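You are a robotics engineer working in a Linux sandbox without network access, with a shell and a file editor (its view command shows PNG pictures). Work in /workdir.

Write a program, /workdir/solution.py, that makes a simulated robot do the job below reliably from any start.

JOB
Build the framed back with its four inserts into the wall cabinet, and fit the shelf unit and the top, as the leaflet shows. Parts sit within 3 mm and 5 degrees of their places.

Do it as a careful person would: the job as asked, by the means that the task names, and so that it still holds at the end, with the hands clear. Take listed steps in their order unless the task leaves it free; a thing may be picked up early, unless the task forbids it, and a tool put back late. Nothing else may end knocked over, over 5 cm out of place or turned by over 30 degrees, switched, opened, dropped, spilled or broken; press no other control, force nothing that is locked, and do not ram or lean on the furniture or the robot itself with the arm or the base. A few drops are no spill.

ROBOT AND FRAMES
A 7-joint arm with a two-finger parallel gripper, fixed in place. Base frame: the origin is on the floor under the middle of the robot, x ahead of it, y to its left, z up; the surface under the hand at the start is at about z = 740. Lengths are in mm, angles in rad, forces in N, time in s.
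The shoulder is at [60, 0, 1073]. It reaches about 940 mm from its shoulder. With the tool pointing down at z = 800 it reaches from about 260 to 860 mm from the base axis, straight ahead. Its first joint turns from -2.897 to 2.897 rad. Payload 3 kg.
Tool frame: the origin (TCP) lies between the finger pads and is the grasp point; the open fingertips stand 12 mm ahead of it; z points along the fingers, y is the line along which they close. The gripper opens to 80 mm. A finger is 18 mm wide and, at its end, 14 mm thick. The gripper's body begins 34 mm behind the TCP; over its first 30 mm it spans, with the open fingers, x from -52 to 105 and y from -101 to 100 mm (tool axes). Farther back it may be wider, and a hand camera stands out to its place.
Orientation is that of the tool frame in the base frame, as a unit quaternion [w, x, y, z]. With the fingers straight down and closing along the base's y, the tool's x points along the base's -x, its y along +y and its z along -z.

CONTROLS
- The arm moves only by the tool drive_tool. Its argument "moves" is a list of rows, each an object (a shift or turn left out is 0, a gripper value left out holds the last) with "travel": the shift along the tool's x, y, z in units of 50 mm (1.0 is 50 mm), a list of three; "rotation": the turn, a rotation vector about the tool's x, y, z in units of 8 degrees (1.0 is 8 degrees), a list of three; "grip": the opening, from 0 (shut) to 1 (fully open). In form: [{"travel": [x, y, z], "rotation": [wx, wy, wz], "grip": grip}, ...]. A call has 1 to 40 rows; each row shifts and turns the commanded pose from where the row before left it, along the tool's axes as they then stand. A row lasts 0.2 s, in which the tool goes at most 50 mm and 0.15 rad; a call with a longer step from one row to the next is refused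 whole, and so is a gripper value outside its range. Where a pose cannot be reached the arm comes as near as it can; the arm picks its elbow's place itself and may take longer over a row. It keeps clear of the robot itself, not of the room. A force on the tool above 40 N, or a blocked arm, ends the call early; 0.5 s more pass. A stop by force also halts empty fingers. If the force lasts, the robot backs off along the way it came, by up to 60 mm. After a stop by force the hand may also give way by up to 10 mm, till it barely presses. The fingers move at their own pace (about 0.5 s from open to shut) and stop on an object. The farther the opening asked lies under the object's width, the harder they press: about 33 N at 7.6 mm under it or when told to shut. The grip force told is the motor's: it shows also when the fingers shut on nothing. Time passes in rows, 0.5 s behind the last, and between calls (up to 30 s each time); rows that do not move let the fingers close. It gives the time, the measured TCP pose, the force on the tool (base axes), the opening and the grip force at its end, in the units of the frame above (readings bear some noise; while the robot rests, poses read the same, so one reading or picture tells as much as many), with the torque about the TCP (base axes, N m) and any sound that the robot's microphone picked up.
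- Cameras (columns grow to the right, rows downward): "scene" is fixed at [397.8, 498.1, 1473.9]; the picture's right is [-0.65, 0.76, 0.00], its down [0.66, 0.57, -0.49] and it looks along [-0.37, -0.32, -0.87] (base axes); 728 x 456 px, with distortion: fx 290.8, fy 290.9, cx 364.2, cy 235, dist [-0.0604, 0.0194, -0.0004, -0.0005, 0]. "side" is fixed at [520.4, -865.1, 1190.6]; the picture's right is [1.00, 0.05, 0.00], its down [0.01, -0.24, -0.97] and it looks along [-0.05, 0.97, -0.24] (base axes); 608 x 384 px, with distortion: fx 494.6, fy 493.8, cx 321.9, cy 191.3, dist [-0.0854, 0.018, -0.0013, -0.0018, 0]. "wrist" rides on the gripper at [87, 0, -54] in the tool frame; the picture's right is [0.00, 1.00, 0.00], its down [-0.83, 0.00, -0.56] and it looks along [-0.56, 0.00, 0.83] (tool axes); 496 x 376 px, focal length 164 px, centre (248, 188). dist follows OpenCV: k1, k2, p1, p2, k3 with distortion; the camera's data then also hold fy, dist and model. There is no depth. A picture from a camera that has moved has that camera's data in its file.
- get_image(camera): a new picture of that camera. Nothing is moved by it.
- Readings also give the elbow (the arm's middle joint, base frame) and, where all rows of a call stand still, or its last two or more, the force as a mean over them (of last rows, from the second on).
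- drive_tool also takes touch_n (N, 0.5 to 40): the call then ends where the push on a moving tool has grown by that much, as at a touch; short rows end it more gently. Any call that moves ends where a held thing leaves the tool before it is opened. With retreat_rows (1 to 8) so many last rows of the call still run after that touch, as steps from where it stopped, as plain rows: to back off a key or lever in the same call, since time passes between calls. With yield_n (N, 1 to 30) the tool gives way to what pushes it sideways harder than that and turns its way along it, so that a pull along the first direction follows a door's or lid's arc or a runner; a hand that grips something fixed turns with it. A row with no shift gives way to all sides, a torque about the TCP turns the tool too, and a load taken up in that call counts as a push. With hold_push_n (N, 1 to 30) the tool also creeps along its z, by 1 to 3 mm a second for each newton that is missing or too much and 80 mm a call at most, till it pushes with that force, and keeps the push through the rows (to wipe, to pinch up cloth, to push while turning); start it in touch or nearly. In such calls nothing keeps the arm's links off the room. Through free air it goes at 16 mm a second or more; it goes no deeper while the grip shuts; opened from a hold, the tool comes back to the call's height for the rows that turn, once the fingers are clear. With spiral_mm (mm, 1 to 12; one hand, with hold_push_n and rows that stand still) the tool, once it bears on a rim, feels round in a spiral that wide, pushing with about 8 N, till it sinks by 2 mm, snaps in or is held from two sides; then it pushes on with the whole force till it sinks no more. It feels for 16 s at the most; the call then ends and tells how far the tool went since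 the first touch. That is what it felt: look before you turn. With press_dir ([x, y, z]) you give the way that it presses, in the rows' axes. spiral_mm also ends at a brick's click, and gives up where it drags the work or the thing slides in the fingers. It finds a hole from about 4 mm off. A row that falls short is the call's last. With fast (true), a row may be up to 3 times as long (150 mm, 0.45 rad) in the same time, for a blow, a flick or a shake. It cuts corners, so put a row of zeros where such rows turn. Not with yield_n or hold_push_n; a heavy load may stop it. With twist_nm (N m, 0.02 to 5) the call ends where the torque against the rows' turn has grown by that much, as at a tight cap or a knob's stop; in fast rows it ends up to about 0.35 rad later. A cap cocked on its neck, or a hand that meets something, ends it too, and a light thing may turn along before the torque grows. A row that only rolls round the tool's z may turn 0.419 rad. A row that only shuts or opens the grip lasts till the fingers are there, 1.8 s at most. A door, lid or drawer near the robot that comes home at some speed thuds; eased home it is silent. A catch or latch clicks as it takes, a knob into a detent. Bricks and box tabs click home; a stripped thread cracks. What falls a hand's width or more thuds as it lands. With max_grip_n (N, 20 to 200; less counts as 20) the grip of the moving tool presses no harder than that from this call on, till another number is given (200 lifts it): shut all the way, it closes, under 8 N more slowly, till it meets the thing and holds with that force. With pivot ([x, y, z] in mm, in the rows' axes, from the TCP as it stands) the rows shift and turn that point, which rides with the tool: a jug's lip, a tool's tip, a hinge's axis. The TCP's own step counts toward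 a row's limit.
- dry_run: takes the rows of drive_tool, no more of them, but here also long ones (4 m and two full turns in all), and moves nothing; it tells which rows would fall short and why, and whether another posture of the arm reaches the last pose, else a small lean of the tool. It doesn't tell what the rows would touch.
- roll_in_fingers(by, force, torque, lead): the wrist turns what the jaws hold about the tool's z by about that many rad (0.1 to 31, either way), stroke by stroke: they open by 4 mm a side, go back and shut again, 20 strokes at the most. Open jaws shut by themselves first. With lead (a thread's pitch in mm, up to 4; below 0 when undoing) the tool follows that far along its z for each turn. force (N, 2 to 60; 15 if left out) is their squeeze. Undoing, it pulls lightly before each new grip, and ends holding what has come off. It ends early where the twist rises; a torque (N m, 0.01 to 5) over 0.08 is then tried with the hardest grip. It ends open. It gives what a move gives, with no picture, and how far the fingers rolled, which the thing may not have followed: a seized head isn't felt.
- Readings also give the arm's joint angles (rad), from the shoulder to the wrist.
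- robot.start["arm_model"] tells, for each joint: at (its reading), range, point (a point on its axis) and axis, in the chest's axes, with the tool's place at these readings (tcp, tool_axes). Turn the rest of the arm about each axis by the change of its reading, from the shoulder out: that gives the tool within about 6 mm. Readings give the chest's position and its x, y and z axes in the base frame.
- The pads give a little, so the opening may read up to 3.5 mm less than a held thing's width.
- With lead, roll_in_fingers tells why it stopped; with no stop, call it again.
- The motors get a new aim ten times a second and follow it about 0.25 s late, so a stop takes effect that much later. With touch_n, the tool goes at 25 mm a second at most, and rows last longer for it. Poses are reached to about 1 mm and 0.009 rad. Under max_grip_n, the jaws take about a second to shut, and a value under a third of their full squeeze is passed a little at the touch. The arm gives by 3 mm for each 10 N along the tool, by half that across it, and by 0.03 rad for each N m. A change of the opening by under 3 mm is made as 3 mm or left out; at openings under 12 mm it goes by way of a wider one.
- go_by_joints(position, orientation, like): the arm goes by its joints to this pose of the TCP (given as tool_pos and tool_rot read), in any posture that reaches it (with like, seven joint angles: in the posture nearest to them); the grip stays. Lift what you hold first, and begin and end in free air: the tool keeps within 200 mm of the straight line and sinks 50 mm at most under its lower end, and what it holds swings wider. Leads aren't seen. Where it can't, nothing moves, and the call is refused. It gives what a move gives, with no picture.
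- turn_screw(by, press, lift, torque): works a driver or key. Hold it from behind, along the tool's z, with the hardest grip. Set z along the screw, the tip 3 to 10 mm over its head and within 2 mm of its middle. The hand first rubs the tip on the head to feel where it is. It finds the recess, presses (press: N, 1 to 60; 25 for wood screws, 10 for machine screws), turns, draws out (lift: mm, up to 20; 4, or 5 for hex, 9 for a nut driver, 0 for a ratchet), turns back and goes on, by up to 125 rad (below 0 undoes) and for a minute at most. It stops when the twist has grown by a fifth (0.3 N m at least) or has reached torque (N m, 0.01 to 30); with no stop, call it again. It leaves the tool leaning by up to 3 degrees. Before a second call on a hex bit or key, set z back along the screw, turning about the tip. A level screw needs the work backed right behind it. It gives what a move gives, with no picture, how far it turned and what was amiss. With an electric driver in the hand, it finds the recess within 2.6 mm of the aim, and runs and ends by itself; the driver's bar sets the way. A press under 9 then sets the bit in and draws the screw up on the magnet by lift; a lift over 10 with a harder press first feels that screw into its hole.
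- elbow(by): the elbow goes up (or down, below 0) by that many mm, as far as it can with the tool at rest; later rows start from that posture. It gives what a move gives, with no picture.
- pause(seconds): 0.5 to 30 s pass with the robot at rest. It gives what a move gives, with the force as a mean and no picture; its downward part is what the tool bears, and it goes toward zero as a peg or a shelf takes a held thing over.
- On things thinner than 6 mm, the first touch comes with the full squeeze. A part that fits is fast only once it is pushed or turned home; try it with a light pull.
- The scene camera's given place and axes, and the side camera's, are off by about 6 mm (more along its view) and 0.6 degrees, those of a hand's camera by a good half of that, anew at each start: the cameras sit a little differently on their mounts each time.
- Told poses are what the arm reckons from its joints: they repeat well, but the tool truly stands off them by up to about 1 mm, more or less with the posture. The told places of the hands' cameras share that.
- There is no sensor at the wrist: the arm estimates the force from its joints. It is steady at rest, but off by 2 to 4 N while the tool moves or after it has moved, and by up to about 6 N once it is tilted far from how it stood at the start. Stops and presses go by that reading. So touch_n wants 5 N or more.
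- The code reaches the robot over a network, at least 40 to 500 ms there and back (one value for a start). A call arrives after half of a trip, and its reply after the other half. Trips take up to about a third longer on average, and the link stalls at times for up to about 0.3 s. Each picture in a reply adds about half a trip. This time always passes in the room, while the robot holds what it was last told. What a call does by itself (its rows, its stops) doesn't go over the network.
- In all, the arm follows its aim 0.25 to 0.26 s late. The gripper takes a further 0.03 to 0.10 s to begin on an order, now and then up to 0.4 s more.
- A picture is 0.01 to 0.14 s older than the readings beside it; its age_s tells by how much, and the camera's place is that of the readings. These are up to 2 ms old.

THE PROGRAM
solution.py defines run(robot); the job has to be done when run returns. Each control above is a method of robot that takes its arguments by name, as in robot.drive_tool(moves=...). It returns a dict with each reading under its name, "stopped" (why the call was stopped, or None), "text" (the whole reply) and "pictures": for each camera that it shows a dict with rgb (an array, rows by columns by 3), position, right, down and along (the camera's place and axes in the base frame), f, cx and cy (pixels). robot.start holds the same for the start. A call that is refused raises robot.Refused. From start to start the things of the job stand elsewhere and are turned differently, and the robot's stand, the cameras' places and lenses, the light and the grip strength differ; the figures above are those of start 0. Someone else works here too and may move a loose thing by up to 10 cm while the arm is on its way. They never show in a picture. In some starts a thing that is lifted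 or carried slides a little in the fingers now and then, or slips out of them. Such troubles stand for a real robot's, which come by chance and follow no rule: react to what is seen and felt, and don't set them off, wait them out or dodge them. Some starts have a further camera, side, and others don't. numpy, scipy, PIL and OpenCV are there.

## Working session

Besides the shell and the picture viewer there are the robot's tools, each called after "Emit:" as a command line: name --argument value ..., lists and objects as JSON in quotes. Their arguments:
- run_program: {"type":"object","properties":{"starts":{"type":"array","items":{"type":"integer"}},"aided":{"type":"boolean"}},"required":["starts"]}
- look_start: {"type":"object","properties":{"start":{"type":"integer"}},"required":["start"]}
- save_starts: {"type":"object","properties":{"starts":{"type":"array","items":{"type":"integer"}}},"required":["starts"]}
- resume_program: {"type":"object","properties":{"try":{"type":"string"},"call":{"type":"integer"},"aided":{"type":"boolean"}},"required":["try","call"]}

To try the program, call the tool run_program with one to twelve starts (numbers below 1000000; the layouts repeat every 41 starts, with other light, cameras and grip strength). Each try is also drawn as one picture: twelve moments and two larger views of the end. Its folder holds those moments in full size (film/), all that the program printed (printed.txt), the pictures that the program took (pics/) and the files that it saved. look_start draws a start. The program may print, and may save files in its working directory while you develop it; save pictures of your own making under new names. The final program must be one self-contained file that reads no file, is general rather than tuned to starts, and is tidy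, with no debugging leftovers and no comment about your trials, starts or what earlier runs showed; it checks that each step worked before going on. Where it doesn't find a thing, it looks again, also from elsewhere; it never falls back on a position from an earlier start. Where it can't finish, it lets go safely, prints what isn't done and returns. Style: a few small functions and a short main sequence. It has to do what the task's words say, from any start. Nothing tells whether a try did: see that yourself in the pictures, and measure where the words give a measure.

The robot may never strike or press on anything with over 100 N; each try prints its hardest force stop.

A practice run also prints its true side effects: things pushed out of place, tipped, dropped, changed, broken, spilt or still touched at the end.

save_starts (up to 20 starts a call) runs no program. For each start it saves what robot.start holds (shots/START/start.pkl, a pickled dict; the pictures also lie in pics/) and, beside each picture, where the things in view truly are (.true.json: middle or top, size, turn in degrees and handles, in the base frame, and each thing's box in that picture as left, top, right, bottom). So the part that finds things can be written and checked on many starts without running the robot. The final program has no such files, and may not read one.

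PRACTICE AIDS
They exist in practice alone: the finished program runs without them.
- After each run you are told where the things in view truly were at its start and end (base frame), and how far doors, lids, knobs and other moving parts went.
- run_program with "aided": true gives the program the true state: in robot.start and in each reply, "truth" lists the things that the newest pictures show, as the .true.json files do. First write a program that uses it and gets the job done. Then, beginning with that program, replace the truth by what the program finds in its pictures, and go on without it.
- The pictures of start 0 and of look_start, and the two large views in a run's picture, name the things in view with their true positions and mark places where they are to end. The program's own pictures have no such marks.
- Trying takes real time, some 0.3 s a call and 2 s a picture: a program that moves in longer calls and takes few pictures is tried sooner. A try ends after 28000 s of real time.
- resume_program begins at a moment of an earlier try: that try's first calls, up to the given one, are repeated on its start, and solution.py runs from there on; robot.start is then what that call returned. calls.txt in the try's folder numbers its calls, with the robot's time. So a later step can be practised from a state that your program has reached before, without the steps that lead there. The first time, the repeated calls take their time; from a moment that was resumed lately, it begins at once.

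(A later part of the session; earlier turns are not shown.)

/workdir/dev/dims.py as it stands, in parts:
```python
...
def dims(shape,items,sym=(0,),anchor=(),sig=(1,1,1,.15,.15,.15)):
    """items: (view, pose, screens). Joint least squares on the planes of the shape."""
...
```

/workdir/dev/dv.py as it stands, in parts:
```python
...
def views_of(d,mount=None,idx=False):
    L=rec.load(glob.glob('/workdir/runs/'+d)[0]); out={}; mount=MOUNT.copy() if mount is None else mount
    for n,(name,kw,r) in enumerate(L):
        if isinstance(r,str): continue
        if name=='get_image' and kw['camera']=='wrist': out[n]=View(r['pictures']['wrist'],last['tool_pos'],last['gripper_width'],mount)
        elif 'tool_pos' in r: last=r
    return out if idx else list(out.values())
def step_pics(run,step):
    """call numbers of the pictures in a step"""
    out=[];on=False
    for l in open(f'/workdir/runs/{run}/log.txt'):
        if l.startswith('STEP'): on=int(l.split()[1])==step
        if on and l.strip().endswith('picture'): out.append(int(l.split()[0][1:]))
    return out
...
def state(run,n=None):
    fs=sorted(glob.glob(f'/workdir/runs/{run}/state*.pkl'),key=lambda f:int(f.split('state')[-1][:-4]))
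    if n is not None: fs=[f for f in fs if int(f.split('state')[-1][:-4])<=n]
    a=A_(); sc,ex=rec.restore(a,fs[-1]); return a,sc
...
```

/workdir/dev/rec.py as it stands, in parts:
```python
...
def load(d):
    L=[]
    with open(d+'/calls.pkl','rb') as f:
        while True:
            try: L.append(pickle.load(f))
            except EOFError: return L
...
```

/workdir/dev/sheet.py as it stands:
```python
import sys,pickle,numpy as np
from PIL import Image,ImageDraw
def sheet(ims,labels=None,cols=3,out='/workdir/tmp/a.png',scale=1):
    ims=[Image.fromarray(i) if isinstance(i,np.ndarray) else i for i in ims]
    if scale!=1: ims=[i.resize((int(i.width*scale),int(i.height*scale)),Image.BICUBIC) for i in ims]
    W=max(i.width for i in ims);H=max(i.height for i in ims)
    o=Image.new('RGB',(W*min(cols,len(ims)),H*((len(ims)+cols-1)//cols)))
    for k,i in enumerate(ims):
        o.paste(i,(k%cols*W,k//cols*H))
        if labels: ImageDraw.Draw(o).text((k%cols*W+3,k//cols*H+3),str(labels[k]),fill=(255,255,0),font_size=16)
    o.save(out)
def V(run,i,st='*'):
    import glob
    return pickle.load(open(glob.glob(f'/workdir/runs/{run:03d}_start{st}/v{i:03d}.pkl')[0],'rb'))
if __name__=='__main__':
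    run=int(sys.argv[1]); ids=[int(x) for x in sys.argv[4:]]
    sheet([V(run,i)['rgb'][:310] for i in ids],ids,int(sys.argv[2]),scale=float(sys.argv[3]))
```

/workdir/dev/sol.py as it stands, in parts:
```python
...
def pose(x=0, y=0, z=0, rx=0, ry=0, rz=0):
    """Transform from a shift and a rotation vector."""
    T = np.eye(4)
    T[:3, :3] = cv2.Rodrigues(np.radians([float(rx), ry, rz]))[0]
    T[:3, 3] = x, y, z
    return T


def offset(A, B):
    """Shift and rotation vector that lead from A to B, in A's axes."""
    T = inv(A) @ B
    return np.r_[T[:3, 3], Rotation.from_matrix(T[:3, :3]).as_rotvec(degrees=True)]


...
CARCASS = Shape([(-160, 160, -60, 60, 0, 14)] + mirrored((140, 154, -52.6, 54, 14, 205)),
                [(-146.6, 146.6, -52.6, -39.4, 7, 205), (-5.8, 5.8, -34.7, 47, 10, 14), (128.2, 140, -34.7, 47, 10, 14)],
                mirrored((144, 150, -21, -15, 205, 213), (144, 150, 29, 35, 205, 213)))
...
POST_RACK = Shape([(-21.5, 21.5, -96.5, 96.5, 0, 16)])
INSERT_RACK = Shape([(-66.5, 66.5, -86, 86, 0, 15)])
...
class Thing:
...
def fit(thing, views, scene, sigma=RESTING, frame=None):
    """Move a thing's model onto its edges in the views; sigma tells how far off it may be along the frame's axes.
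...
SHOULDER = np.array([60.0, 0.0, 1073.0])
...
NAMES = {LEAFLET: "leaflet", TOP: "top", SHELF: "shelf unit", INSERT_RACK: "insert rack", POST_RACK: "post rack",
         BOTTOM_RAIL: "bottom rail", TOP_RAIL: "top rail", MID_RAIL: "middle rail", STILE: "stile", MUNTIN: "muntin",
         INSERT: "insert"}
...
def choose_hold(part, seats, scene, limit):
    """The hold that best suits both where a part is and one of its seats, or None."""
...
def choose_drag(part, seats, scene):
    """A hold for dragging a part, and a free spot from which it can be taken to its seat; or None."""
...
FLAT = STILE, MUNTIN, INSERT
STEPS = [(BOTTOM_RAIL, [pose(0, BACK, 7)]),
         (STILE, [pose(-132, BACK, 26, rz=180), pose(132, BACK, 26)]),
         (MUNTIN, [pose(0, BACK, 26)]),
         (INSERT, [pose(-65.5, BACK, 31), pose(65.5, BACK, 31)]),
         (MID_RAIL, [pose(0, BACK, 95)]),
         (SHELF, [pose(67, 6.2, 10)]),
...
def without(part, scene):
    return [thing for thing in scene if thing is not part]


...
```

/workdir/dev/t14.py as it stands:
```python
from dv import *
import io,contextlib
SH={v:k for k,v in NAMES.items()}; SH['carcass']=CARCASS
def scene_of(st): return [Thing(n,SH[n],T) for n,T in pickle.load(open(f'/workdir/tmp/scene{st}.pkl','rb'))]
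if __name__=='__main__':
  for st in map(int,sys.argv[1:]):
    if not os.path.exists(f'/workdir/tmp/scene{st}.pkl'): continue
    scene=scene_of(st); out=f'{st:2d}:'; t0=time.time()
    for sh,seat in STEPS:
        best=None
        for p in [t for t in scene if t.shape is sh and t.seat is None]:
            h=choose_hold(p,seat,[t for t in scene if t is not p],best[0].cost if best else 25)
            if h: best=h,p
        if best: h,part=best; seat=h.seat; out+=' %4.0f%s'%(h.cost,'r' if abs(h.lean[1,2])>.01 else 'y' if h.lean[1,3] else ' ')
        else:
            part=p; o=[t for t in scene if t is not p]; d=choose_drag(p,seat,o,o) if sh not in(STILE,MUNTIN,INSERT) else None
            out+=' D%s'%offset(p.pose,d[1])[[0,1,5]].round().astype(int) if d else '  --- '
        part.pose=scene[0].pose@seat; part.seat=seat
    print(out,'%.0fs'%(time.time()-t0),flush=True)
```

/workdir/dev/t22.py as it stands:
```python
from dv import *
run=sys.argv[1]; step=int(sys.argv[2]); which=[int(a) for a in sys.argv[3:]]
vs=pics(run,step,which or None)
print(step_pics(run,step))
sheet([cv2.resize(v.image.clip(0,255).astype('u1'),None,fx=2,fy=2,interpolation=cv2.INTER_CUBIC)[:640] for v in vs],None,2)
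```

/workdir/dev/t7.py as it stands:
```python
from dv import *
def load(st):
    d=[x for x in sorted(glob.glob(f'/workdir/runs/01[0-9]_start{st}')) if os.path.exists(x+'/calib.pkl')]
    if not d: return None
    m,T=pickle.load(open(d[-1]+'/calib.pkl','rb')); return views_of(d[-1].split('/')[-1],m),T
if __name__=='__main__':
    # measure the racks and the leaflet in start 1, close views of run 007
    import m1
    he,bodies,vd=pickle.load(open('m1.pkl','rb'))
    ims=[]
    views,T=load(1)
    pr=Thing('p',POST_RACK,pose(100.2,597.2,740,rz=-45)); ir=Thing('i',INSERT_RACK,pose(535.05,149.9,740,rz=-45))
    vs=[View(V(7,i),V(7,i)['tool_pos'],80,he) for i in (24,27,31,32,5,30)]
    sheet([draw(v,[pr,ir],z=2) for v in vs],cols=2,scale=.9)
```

View /workdir/tmp/a.png

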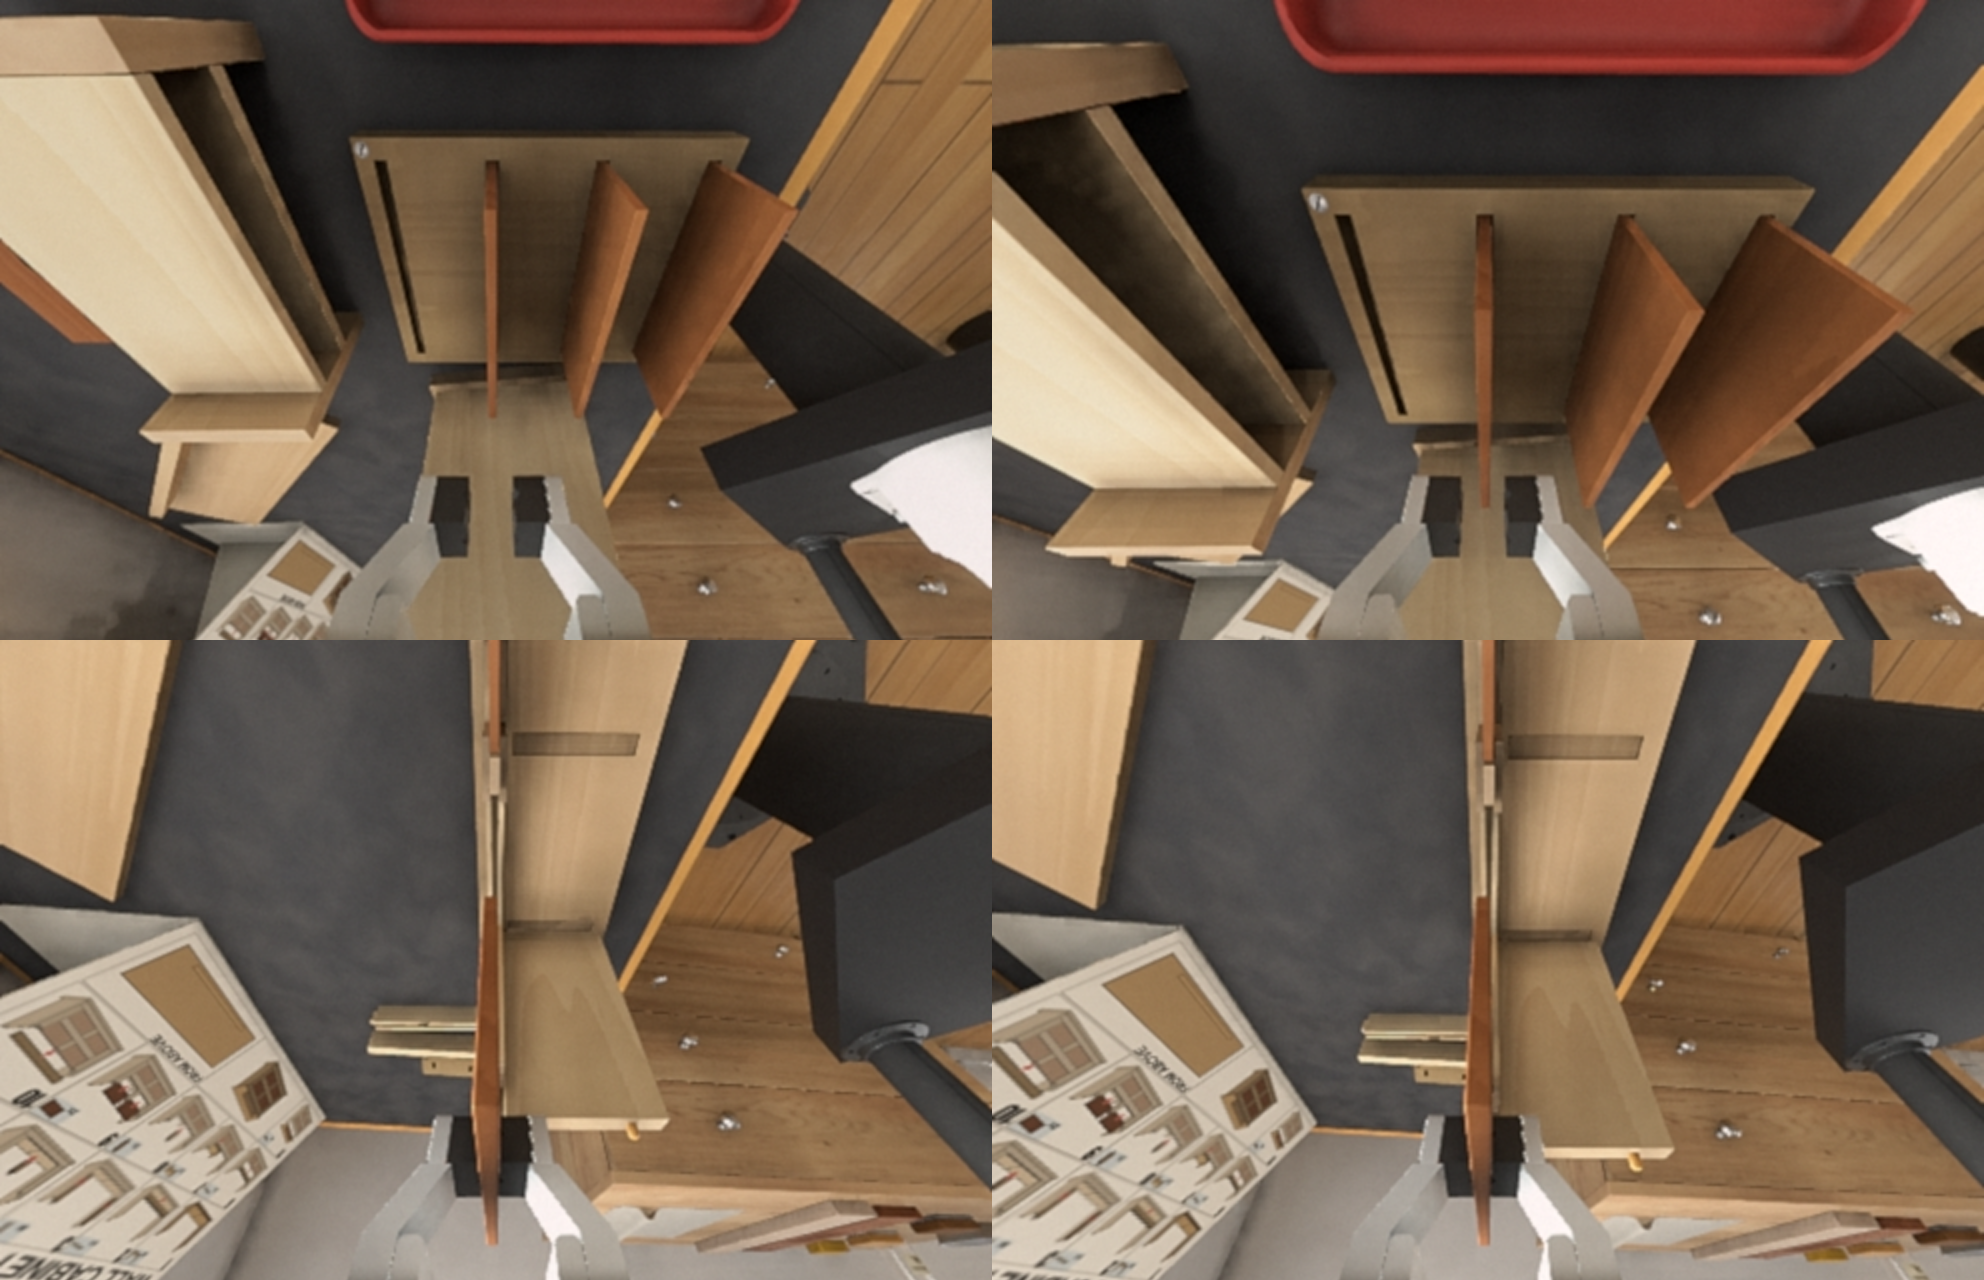

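```bash
cd /workdir && ls runs/022_start18 runs/022_start18/film | head -60; for r in 022_start3 022_start17 022_start18; do echo == $r; grep -E "STEP|far fit|near fit|^   hold" runs/$r/log.txt | sed 's/  */ /g' | awk '/STEP/{printf "\n%s %s:",$2,$3} /hold/{match($0,/\[[^]]*\]/); printf " g%s", substr($0,RSTART,RLENGTH)} /fit/{sub(/ *(far|near) fit/,""); printf " |%s",$0}'; echo; done
```

```text
runs/022_start18:
calls.pkl
calls.txt
film
film.png
log.txt
pics
printed.txt
solution.py
state105.pkl
state141.pkl
state173.pkl
state220.pkl
state28.pkl
state290.pkl
state70.pkl

runs/022_start18/film:
00_0s.png
01_20s.png
02_60s.png
03_89s.png
04_106s.png
05_130s.png
06_158s.png
07_187s.png
08_223s.png
09_278s.png
10_325s.png
11_378s.png
== 022_start3

0 bottom: g[ -0. 0. -25. 0. 24. 0.] | 0.97 [ 0.02 0.04 -0.06 -0. -0. -0.02] | 0.96 [-0.19 0.18 -0.8 -0.01 -0.07 0. ]
1 stile: g[ 12. 0. -143. 0. -12. 0.] | 0.87 [0.65 0.49 0.01 0.01 0. 0.44] | 0.89 [ 0.1 -0. 0.03 -0.03 -0.01 -0.07]
2 stile: g[ 12. 0. -143. 0. -12. 0.] | 0.91 [ 0.43 -0.27 0.26 -0.08 0. -0.54] | 0.93 [-0.01 0.04 -0.14 0.01 0.01 -0.16]
3 muntin: g[ -0. 0. -60. 0. 12. 0.] | 0.85 [-0.1 0.18 0.12 -0.02 -0.01 0.59] | 0.86 [ 0.05 -0.01 -0.28 -0.03 -0.02 -0.01]
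4 insert: g[ 30. 0. -58. 0. 12. 0.] | 0.92 [ 0.05 0.29 0.1 0.03 0. -0.08] | 0.90 [-0.11 0.13 0.17 0.02 -0. 0.17]
5 insert: g[ -30. 0. -58. -18.82 -0. -179.01] | 0.87 [-2.46 -0.1 -0.04 -0.04 0. -0.6 ] | 0.87 [ 0.8 0.36 -0.3 0.12 0.03 0.28]
6 middle: g[ 25. 0. -25. 18.82 0. -179.01] | 0.95 [-0.41 -0.34 -0.43 0. -0. -0.03] | 0.97 [ 0.14 0.03 -0.33 0. -0.03 -0.01]
7 shelf: g[ 67. 0. -88. -0. 0. -90.] | 0.93 [-0.38 -0.24 0.07 -0.17 0.01 0. ] | 0.91 [ 0.12 0.19 0.03 -0.04 0.01 0.08]
8 muntin: g[ -0. 0. -54. -0. -0. -180.] | 0.81 [-0.38 -0.37 0.02 -0.01 0.01 -0.53] | 0.81 [-0.02 0.24 0.06 -0.01 0.02 0.04]
9 insert: g[ -15. 0. -46. -18.82 -0. -179.01] | 0.92 [-0.23 -0.07 0.17 0.06 -0. -0.2 ] | 0.90 [-0.25 0.21 0.22 0.04 0.01 -0.05]
10 insert: g[ -0. 0. -46. -0. -0. -180.] | 0.87 [-0.21 -0.33 -0.02 0.01 0. -0.17] | 0.86 [ 0.13 0.26 0.14 0.01 -0.03 0.15]
11 top: g[ 25. 0. -25. 0. 0. 0.] | 0.97 [ 0.28 -0.03 0. 0. -0. -0.03] | 0.98 [-0.1 -0.04 -0.17 0. -0.04 0. ]
12 top: g[ 25. -46. -28. 0. 0. 0.] | 0.98 [ 0.2 0.2 -0.04 -0.02 0. -0.01] | 0.98 [ 0.04 0.04 -0.21 -0.02 0. 0.02]
== 022_start17

0 bottom: g[ -0. 0. -25. 0. 24. 0.] | 0.95 [-0.41 -0.2 0.26 0. 0.01 -0.11] | 0.93 [ 0.29 0.16 0.41 -0. 0. 0.01]
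1 stile: g[ 12. 0. -143. 0. -12. 0.] | 0.76 [ 0.21 -0.37 0.29 0.06 0. -0.45] | 0.75 [-0.13 0.09 0.38 0.05 -0.01 0.32]
2 stile: g[ 12. 0. -143. 0. -12. 0.] | 0.86 [ 0.24 -0.16 0.59 -0.09 0. -0.06] | 0.83 [-0.63 -0.14 0.31 -0.04 -0.01 -0.13]
3 muntin: g[ -0. 0. -60. 0. 12. 0.] | 0.73 [ 0.29 -0.33 0.15 0.01 -0. 0.14] | 0.76 [-0.1 -0.11 0.21 -0.02 -0.01 0.05]
4 insert: g[ -15. 0. -46. -18.82 -0. -179.01] | 0.91 [-0.17 0.12 0.13 0.03 -0. -0.23] | 0.82 [0.79 0.15 0.23 0.05 0. 0.12]
5 insert: g[ -15. 0. -46. -0. -0. -180.] | 0.75 [ 2.39 -0.03 0.09 -0.02 0. -0.17] | 0.70 [ 0.25 0.17 0.24 0.02 -0. 0.15]
6 middle: g[ 25. 0. -18. 18.82 0. -179.01] | 0.87 [ 0.4 -0.18 0.73 -0. 0.01 0.03] | 0.84 [ 0.31 0.14 0.76 0. -0.03 0.03]
7 shelf: g[ 67. 0. -88. -0. 0. -90.] | 0.92 [-0.46 -0.6 -0.49 -0.01 0.09 -0.16] | 0.87 [-0.03 0.01 -0.19 0.02 0.05 0.09]
8 muntin: g[ -0. 0. -54. -0. -0. -180.] | 0.72 [-0.62 0.1 0.27 -0.04 0. -0.36] | 0.73 [ 0.15 -0.15 0.26 0.05 0. 0.04]
9 insert: g[ -15. 0. -46. -0. -0. -180.] | 0.86 [-0.47 0.62 0.17 0.05 -0. -0.37] | 0.77 [ 0.49 -0.22 0.22 0.07 0. 0.08]
10 insert: g[ -0. 0. -46. 0. 0. 0.] | 0.80 [-0.9 -0.06 0.14 0.04 -0. -0.22] | 0.71 [ 0.26 -0.14 0.27 0.07 0.02 0.3 ]
11 top: g[ 25. 0. -25. 0. 0. 0.] | 0.91 [ 0.19 -0.27 0.46 0. 0.01 0.05] | 0.95 [-0.33 -0.13 0.79 0. 0.07 0.02]
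12 top: g[ 25. -46. -28. 0. 0. 0.] | 0.96 [-0.63 -0.1 -0.22 -0.07 0.11 -0. ] | 0.96 [ 0.32 -0.05 0.05 -0.17 0.05 0. ]
== 022_start18

0 bottom: g[-25. 0. -25. 0. 12. 0.] | 0.90 [-0.27 -0.14 0.21 -0. 0.01 0.08] | 0.93 [-0.35 0.07 0.4 -0. 0.04 -0.03]
1 stile: g[ 12. 0. -143. 0. -12. 0.] | 0.81 [ 0.34 -0.14 -0.03 -0.01 -0.01 0.03] | 0.76 [ 0.02 -0.15 0.26 -0.02 -0.02 0.11]
2 stile: g[ 12. 0. -143. 0. -12. 0.] | 0.85 [-0.33 0.3 0.36 -0.03 0. -0.09] | 0.84 [-0.14 -0.25 -0.09 -0.09 0.01 -0.16]
3 muntin: g[ -0. 0. -60. 18.82 0. -179.01] | 0.80 [ 0.2 -0.17 0.2 0.01 0. 0.04] | 0.78 [ 0.36 0.1 0.28 0.03 0. -0.22]
4 insert: g[ -15. 0. -46. -18.82 -0. -179.01] | 0.86 [ 0.15 0.54 0.23 -0.02 0. 0.08] | 0.71 [ 0.1 -0.19 0.09 -0.01 0.03 -0.16]
5 insert: g[ -0. 0. -58. -18.82 -0. -179.01] | 0.80 [4.62 0.46 0.05 0.07 0. 0.14] | 0.71 [ 1.05 0.08 0.24 0.11 0. -0.26]
```

```bash
cd /workdir/dev && cat > t23.py <<'E'
from dv import *
for run in ('022_start3','022_start17','022_start18'):
    fs=sorted(int(f.split('state')[-1][:-4]) for f in glob.glob(f'/workdir/runs/{run}/state*.pkl'))
    a,_=state(run); vs=views_of(run,a.mount,True)
    for k,n in enumerate(fs):
        if k not in (1,2,3,4,5,8,9,10) or not step_pics(run,k): continue
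        a,sc=state(run,n); ids=step_pics(run,k)[:2]
        rack=[t for t in sc if t.shape is (INSERT_RACK if k in(4,5,9,10) else POST_RACK)][0]
        out=f'{run[4:]} {k}'
        for v in ([vs[ids[0]]],[vs[ids[1]]],[vs[i] for i in ids]):
            t=Thing('r',rack.shape,rack.pose); s=fit(t,v,without(rack,sc),(1.5,1.5,.7,.15,.15,.5))
            out+=' | %.2f %s'%(s,offset(rack.pose,t.pose)[[0,1,2,5]])
        print(out)
E
python t23.py
```

```text
start3 1 | 0.74 [-0.07  0.64  1.05  0.07] | 0.77 [-0.15  0.89  1.13 -0.1 ] | 0.77 [-0.18  0.82  1.29  0.01]
start3 2 | 0.93 [ 0.32  0.18  1.04 -0.09] | 0.86 [ 0.19 -0.    0.8  -0.04] | 0.91 [ 0.29  0.07  1.01 -0.07]
start3 3 | 0.84 [-0.41 -0.21  0.51 -0.27] | 0.72 [-0.75 -0.19  0.33 -0.11] | 0.75 [-0.63 -0.18  0.39 -0.11]
start3 4 | 0.84 [0.04 0.29 0.37 0.08] | 0.86 [-0.18  0.59  0.55  0.09] | 0.86 [-0.14  0.48  0.53  0.08]
start3 5 | 0.82 [-0.39 -0.12  0.55  0.  ] | 0.83 [-0.62  0.07  0.6   0.02] | 0.83 [-0.54 -0.    0.59 -0.03]
start3 8 | 0.87 [ 0.33 -0.98  0.53 -0.09] | 0.82 [ 0.34 -0.62  0.58 -0.13] | 0.85 [ 0.34 -0.76  0.62 -0.11]
start3 9 | 0.80 [-0.49 -0.18  0.21 -0.  ] | 0.77 [-0.52  0.06  0.64 -0.03] | 0.78 [-0.51 -0.04  0.52 -0.03]
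start3 10 | 0.90 [-0.12 -0.38  0.56  0.03] | 0.85 [-0.29 -0.15  0.37  0.  ] | 0.88 [-0.26 -0.25  0.41 -0.  ]
start17 1 | 0.65 [-1.03  0.48  1.15 -0.02] | 0.82 [-0.74  0.54  0.94 -0.1 ] | 0.76 [-0.99  0.55  1.4  -0.08]
start17 2 | 0.72 [1.1  0.43 1.63 0.04] | 0.94 [0.39 0.42 1.84 0.03] | 0.79 [0.6  0.43 2.17 0.05]
start17 3 | 0.72 [-0.38 -0.07  1.81 -0.09] | 0.75 [-0.4  -0.41  1.48 -0.16] | 0.75 [-0.39 -0.32  1.64 -0.21]
start17 4 | 0.89 [-0.48  0.16  0.15 -0.01] | 0.88 [-0.28  0.22  0.37 -0.04] | 0.88 [-0.39  0.2   0.27 -0.02]
start17 5 | 0.95 [-0.44 -0.05  0.3  -0.07] | 0.84 [-0.46  0.02  0.41  0.02] | 0.90 [-0.44 -0.03  0.38 -0.03]
start17 8 | 0.84 [ 0.36 -0.43  1.73  0.15] | 0.85 [ 0.43 -0.8   1.59  0.  ] | 0.86 [ 0.46 -0.69  1.7   0.05]
start17 9 | 0.87 [-0.36  0.05  0.32 -0.01] | 0.83 [-0.83 -0.38  0.03 -0.01] | 0.84 [-0.63 -0.22  0.17  0.03]
start17 10 | 0.90 [-0.56 -0.4   0.5  -0.02] | 0.84 [-0.72 -0.85  0.34 -0.05] | 0.86 [-0.67 -0.7   0.35 -0.05]
start18 1 | 0.63 [-0.61  0.22  1.13 -0.01] | 0.66 [-0.46  0.29  1.36 -0.11] | 0.66 [-0.66  0.33  1.59 -0.03]
start18 2 | 0.62 [ 1.39  0.1   1.43 -0.06] | 0.67 [1.57 0.1  1.16 0.01] | 0.67 [1.69 0.06 1.55 0.  ]
start18 3 | 0.81 [ 1.03 -0.23  1.43  0.1 ] | 0.63 [ 1.08 -0.2   0.95  0.21] | 0.71 [ 1.05 -0.22  1.18  0.16]
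start18 4 | 0.94 [-0.1   0.76  0.67  0.02] | 0.94 [-0.    0.37  0.56  0.01] | 0.94 [-0.05  0.54  0.63  0.03]
start18 5 | 0.96 [0.3  0.58 0.83 0.01] | 0.96 [0.08 0.36 0.55 0.04] | 0.96 [0.17 0.44 0.67 0.02]
```

```bash
cd /workdir && cat dev/dims.py; ls shots | head -30; python - <<'E'
import json,glob
f=sorted(glob.glob('/workdir/shots/1/pics/*scene.true.json'))
d=json.load(open(f[0]))
for t in (d if isinstance(d,list) else d.get('things',d)): print({k:v for k,v in t.items() if k!='box'})
E
```

```text
from dv import *
def dims(shape,items,sym=(0,),anchor=(),sig=(1,1,1,.15,.15,.15)):
    """items: (view, pose, screens). Joint least squares on the planes of the shape."""
    keys={}; blocks=[]
    for v,P,screens in items:
        t=Thing('t',shape,P)
        if fit(t,[v],screens,sig)<.5: continue
        e=Edges(v,t,screens,t.pose); err,w,_=e.errors(.8)
        rows=[]
        for ed,J in zip(e.edge,e.jacobian):
            k=np.flatnonzero(shape.edge==ed)[0]; p=shape.points[k]; r={}
            for a in range(3):
                if a!=shape.axis[k]:
                    s=np.sign(p[a]) if a in sym else 1
                    r[keys.setdefault(('xyz'[a],round(float(p[a]*s),1)),len(keys))]=J[a]*s
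            rows.append(r)
        blocks.append((rows,e.jacobian,err,w,offset(t.pose,P)))
    n=len(keys); H=np.eye(n)/3**2; g=np.zeros(n)
    for k in anchor:
        if k in keys: H[keys[k],keys[k]]+=1e6
    for rows,J,err,w,o in blocks:
        A=np.zeros((len(rows),n))
        for i,r in enumerate(rows):
            for k,x in r.items(): A[i,k]=x
        C=np.linalg.inv(J.T*w@J+np.diag(1/np.square(sig))); B=A.T*w@J
        H+=A.T*w@A-B@C@B.T; g+=A.T@(w*err)-B@C@(J.T@(w*err)+o/np.square(sig))
    x=np.linalg.solve(H,g); sd=np.sqrt(np.diag(np.linalg.inv(H)))
    print(len(blocks),'views:',' '.join('%s%g→%.2f±%.2f'%(*k,k[1]+x[i],sd[i]) for k,i in sorted(keys.items())))
if __name__=='__main__':
    from t7 import load
    from t14 import scene_of
    for group in (range(0,12),range(12,24),range(24,40)):
        items=[]
        for st in group:
            L=load(st)
            if L: sc=scene_of(st); items+=[(v,L[1],sc[1:]) for v in L[0]]
        dims(CARCASS,items,anchor=[('z',14.0),('y',60.0)])
    class A: pass
    a=A(); a.mount=MOUNT.copy(); scene,_=rec.restore(a,'/workdir/runs/018_start1/state29.pkl')
    dims(CARCASS,[(v,scene[0].pose,scene[1:]) for v in views_of('018_start1',a.mount)[4:]],anchor=[('z',14.0),('y',60.0)])
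0
1
10
11
12
13
14
15
16
17
18
19
2
20
21
22
23
24
25
26
27
28
29
3
30
31
32
33
34
35
{'name': 'wall cabinet carcass', 'centre': [329.0, 315.0, 847.0], 'size': [320.0, 120.0, 213.0], 'yaw': -38.0, 'tilt': 0, 'foot_top_z': [740.0, 953.0]}
{'name': 'long rail', 'centre': [286.0, 548.0, 755.0], 'size': [292.0, 12.0, 30.0], 'yaw': 48.0, 'tilt': 0, 'foot_top_z': [740.0, 770.0]}
{'name': 'long rail', 'centre': [172.0, 603.0, 755.0], 'size': [292.0, 12.0, 30.0], 'yaw': 48.0, 'tilt': 180, 'foot_top_z': [740.0, 770.0]}
{'name': 'tenoned rail', 'centre': [219.0, 574.0, 754.0], 'size': [247.0, 12.0, 28.0], 'yaw': 45.0, 'tilt': 0, 'foot_top_z': [740.0, 768.0]}
{'name': 'long stile', 'centre': [119.0, 617.0, 828.0], 'size': [28.0, 12.0, 166.0], 'yaw': 135.0, 'tilt': 0, 'foot_top_z': [745.0, 911.0]}
{'name': 'short muntin', 'centre': [42.0, 540.0, 785.0], 'size': [26.0, 12.0, 80.0], 'yaw': -45.0, 'tilt': 0, 'foot_top_z': [745.0, 825.0]}
{'name': 'long stile', 'centre': [157.0, 655.0, 828.0], 'size': [28.0, 12.0, 166.0], 'yaw': -45.0, 'tilt': 0, 'foot_top_z': [745.0, 911.0]}
{'name': 'short muntin', 'centre': [81.0, 578.0, 785.0], 'size': [26.0, 12.0, 80.0], 'yaw': -45.0, 'tilt': 0, 'foot_top_z': [745.0, 825.0]}
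{'name': 'cherry insert', 'centre': [588.0, 204.0, 777.0], 'size': [115.0, 4.0, 69.0], 'yaw': -45.0, 'tilt': 0, 'foot_top_z': [743.0, 812.0]}
{'name': 'cherry insert', 'centre': [553.0, 168.0, 777.0], 'size': [115.0, 4.0, 69.0], 'yaw': -45.0, 'tilt': 0, 'foot_top_z': [743.0, 812.0]}
{'name': 'cherry insert', 'centre': [518.0, 133.0, 777.0], 'size': [115.0, 4.0, 69.0], 'yaw': -45.0, 'tilt': 0, 'foot_top_z': [743.0, 812.0]}
{'name': 'cherry insert', 'centre': [482.0, 98.0, 777.0], 'size': [115.0, 4.0, 69.0], 'yaw': -45.0, 'tilt': 0, 'foot_top_z': [743.0, 812.0]}
{'name': 'shelf unit', 'centre': [733.0, 236.0, 788.0], 'size': [144.0, 80.0, 96.0], 'yaw': 13.0, 'tilt': 0, 'foot_top_z': [740.0, 836.0]}
{'name': 'cabinet top board', 'centre': [554.0, 486.0, 759.0], 'size': [320.0, 120.0, 38.0], 'yaw': 83.0, 'tilt': 0, 'foot_top_z': [740.0, 778.0]}
```

```bash
cd /workdir/dev && cat > t24.py <<'E'
from dims import *
from t7 import load
from t14 import scene_of
for shape in (POST_RACK,INSERT_RACK):
  items=[]
  for run in ('022_start3','022_start17','022_start18','021_start2','021_start5','020_start1','020_start4'):
    fs=sorted(int(f.split('state')[-1][:-4]) for f in glob.glob(f'/workdir/runs/{run}/state*.pkl'))
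    if not fs: continue
    a,_=state(run); vs=views_of(run,a.mount,True)
    for k,n in enumerate(fs):
        if k not in ((1,2,3,8) if shape is POST_RACK else (4,5,9,10)) or not step_pics(run,k): continue
        a,sc=state(run,n); rack=[t for t in sc if t.shape is shape][0]
        items+=[(vs[i],rack.pose,without(rack,sc)) for i in step_pics(run,k)[:2]]
  dims(shape,items,sym=(0,1),anchor=[('z',0.0)],sig=(1,1,.5,.15,.15,.3))
  items=[]
  for st in range(0,26):
        L=load(st)
        if L and os.path.exists(f'/workdir/tmp/scene{st}.pkl'):
            sc=scene_of(st); rack=[t for t in sc if t.shape is shape][0]; items+=[(v,rack.pose,without(rack,sc)) for v in L[0]]
  dims(shape,items,sym=(0,1),anchor=[('z',0.0)],sig=(1,1,.5,.15,.15,.3))
E
python t24.py; python - <<'E'
import json,glob,collections
c=collections.Counter()
for f in glob.glob('/workdir/shots/*/pics/*.true.json'):
    d=json.load(open(f))
    for t in (d if isinstance(d,list) else d.get('things',d)): c[t['name'],str(t['size']),str(t['foot_top_z'])]+=1
for k,v in sorted(c.items()): print(k,v)
E
python t22.py 022_start17 1 0 1
```

```text
40 views: x21.5→21.91±0.03 y96.5→97.27±0.06 z0→0.00±0.00 z16→15.51±0.10
155 views: x21.5→22.02±0.02 y96.5→97.08±0.04 z0→0.00±0.00 z16→15.68±0.06
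24 views: x66.5→66.73±0.07 y86→86.28±0.07 z0→0.00±0.00 z15→14.83±0.10
184 views: x66.5→66.87±0.03 y86→86.25±0.05 z0→0.00±0.00 z15→14.36±0.08
[75, 78, 86, 89, 92, 97, 101, 107]Traceback (most recent call last):
  File "<stdin>", line 5, in <module>
KeyError: 'size'
```

View /workdir/tmp/a.png

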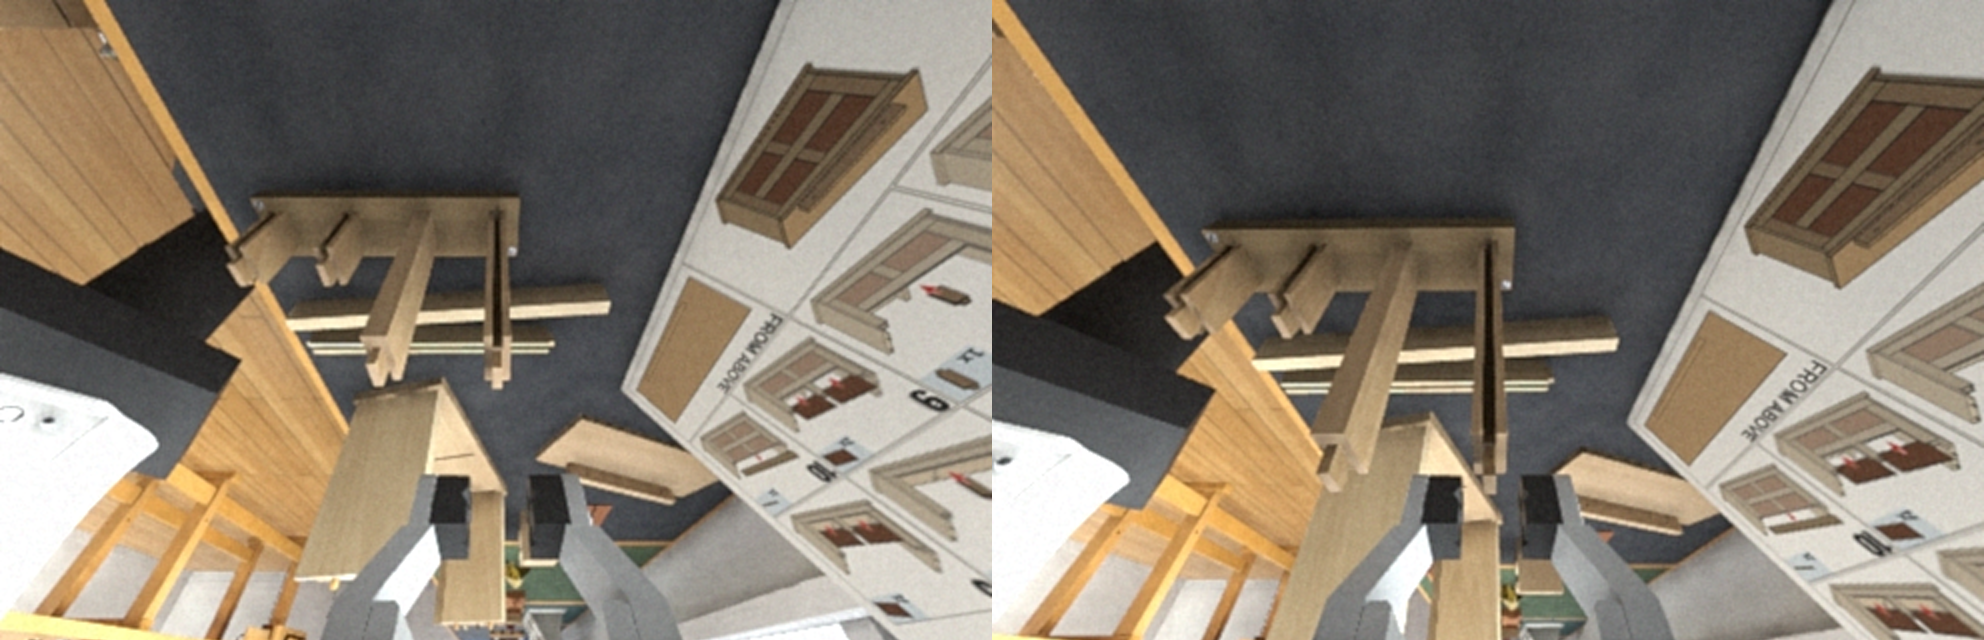

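```bash
cd /workdir/dev && cat top.py t7.py | head -70; ls ../tmp/scene*.pkl | wc -l; cat > t14.py <<'E'
from dv import *
import io,contextlib
SH={v:k for k,v in NAMES.items()}; SH['carcass']=CARCASS
def scene_of(st): return [Thing(n,SH[n],T) for n,T in pickle.load(open(f'/workdir/tmp/scene{st}.pkl','rb'))]
if __name__=='__main__':
  for st in map(int,sys.argv[1:]):
    if not os.path.exists(f'/workdir/tmp/scene{st}.pkl'): continue
    scene=scene_of(st); out=f'{st:2d}:'; t0=time.time()
    for sh,seats in STEPS:
      for _ in seats:
        fr=[s for s in seats if all(t.seat is None or t.shape is not sh or norm((t.seat-s)[:3,3])>1 for t in scene)]
        part=max((t for t in scene if t.shape is sh and t.seat is None),key=lambda t:norm(t.middle-SHOULDER))
        o=without(part,scene); h=choose_hold(part,fr,o,15); seat=fr[0]
        d=None if h or sh in FLAT else choose_drag(part,fr,o)
        if not h and not d: h=choose_hold(part,fr,o,28)
        if h: seat=h.seat; out+=' %4.0f%s'%(h.cost,'r' if abs(h.lean[1,2])>.01 else 'y' if h.lean[1,3] else ' ')
        else: out+=' D%d,%d,%d'%tuple(offset(part.pose,d[1])[[0,1,5]].round()) if d else '  --- '
        part.pose=scene[0].pose@seat; part.seat=seat
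    print(out,'%.0fs'%(time.time()-t0),flush=True)
E
(python t14.py $(seq 0 2 39) > ../tmp/p0.txt &  python t14.py $(seq 1 2 39) > ../tmp/p1.txt; wait); sort -n ../tmp/p0.txt ../tmp/p1.txt
```

```text
from t14 import *
def plan_view(scene,hands=(),s=0.5):
    im=np.full((int(1250*s),int(1100*s),3),40,'u1')
    px=lambda P:np.c_[(P[:,0]+100)*s,(1000-P[:,1])*s].round().astype('i4')
    B=[(apply(t.pose,list(itertools.product(*b))),t) for t in scene for b in t.shape.hull]
    for C,t in sorted(B,key=lambda c:c[0][:,2].max()):
        h=C[:,2].max()-BENCH; cv2.fillConvexPoly(im,cv2.convexHull(px(C)),(int(90+min(h,200)*.8),int(160-min(h,200)*.5),70))
    for T,op in hands:
        for b in hand(op).hull: cv2.polylines(im,[cv2.convexHull(px(apply(T,list(itertools.product(*b)))))],True,(120,200,255))
    cv2.circle(im,tuple(px(SHOULDER[None])[0]),int(796*s),(255,255,255)); cv2.circle(im,tuple(px(SHOULDER[None])[0]),5,(255,255,255))
    return im
if __name__=='__main__':
    S=list(map(int,sys.argv[1:])); sheet([plan_view(scene_of(s),s=.42) for s in S],S,4)
from dv import *
def load(st):
    d=[x for x in sorted(glob.glob(f'/workdir/runs/01[0-9]_start{st}')) if os.path.exists(x+'/calib.pkl')]
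    if not d: return None
    m,T=pickle.load(open(d[-1]+'/calib.pkl','rb')); return views_of(d[-1].split('/')[-1],m),T
if __name__=='__main__':
    # measure the racks and the leaflet in start 1, close views of run 007
    import m1
    he,bodies,vd=pickle.load(open('m1.pkl','rb'))
    ims=[]
    views,T=load(1)
    pr=Thing('p',POST_RACK,pose(100.2,597.2,740,rz=-45)); ir=Thing('i',INSERT_RACK,pose(535.05,149.9,740,rz=-45))
    vs=[View(V(7,i),V(7,i)['tool_pos'],80,he) for i in (24,27,31,32,5,30)]
    sheet([draw(v,[pr,ir],z=2) for v in vs],cols=2,scale=.9)
36
 0:   10     4     3     2     9     6     5     0     0     3     2     3     1  6s
 1:    4     6     3     2     7     6     3     0     0     3     1     6     1  7s
 2:    3     4     3     2    10     4  D0,0,25    5     0     1     0     4     2  15s
 3:   10     4     3     2     7    10     5     0     0     3     1     3     2  6s
 4: D0,-35,0    9     3     2     4     1  D-35,0,-25    6r    0     0     0     4  D0,0,-25 19s
 5: D-70,0,0    9     3     2   ---   ---  D-35,0,0    0     0     0     0     3     1  16s
 6: D-35,0,0    5     4     2     3     4     6     0     0     2     0     3     7  9s
 7: D-35,0,0    5     3     2   ---   ---  D-35,0,0    0     0     1     0     3     4  11s
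 8: D-35,0,0    5     3     2     4     6     4     0     0     3     1     3     2  11s
 9:    3     6     3     2     3     2    15y    0     0     0     0     3     9  5s
10: D70,0,0    6     3     2     3     3     8     2     0     1     0     3     1  10s
11:    7     5     3     2     3     5    14     0     0     3     3     3     1  6s
12:   10     6     3     2     3     4    12     0     0     1     0     3     1  5s
13:    9     5     3     2     5     5   ---     1     0     1     0     4  D-70,35,25 52s
14:   11     9     7     2     5     6     9y    0     0     1     1     4     6  6s
15: D35,0,0    4     3     2     3     4  D35,0,0    0     0     1     0     3  D0,35,0 17s
16:    3     9     3     2     4     4     6     0     0     0     0     3     1  3s
17:    8     4     3     2     3     4     7     0     0     1     0     3     2  5s
18:    5     5     3     2     4     6     3     0     0     1     0     4     5  5s
20:    3     4     3     2    11   ---  D35,0,0    0     0     2     0     3     6  8s
21: D35,0,0    5     3     2     5     4     6     1     0     2     0     3     3  8s
22:    5     5     3     2     3     4  D-35,0,0    0     0     1     0     3     5y 9s
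23:   10r    4     3     2    26     5  D35,0,0    0     0     1     0     3  D0,35,0 12s
24: D70,0,0   12     3     2     5     3     5     0     0     2     0     3     1  14s
25:    5     4     3     2     3     7     3     0     0     3     2     3     2  4s
26:   11     4     3     2     8    13r D35,0,0    0     0     3     1     3     2  8s
29:   13     4     3     2     5     1     3    14r    0     0     0     4     7r 4s
30: D-70,0,0    4     3     2   ---     4     8    14r    0     0     0     3   ---  18s
31:   12     5     3     2    15    17     6     0     0     1     0     5    12  9s
32:    4     6     4     2     2     2     3     0     0     0     2     5   ---  6s
34:    7     4     3     2     4     4     3     0     0     1     0     3     2  3s
35:    6     5     3     2     4     5     3  D35,0,25    0     3     1     4   ---  14s
36: D-35,0,0    5     3     2     3     2     3     0     0     0     0    12    14  12s
37:  ---   ---     5     3     1     4  D-70,0,0    0     0     4    15    10r    1  20s
38:    6     4     3     2     7     8     3     0     0     1     0     3  D0,35,0 7s
39: D35,0,0    4     3     2     3     3  D0,-35,0    1     0     1     0     4     2  12s
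```

```bash
cd /workdir/dev && python top.py 13 30 32 35 37 5 29 31
```

```text
(no output)
```

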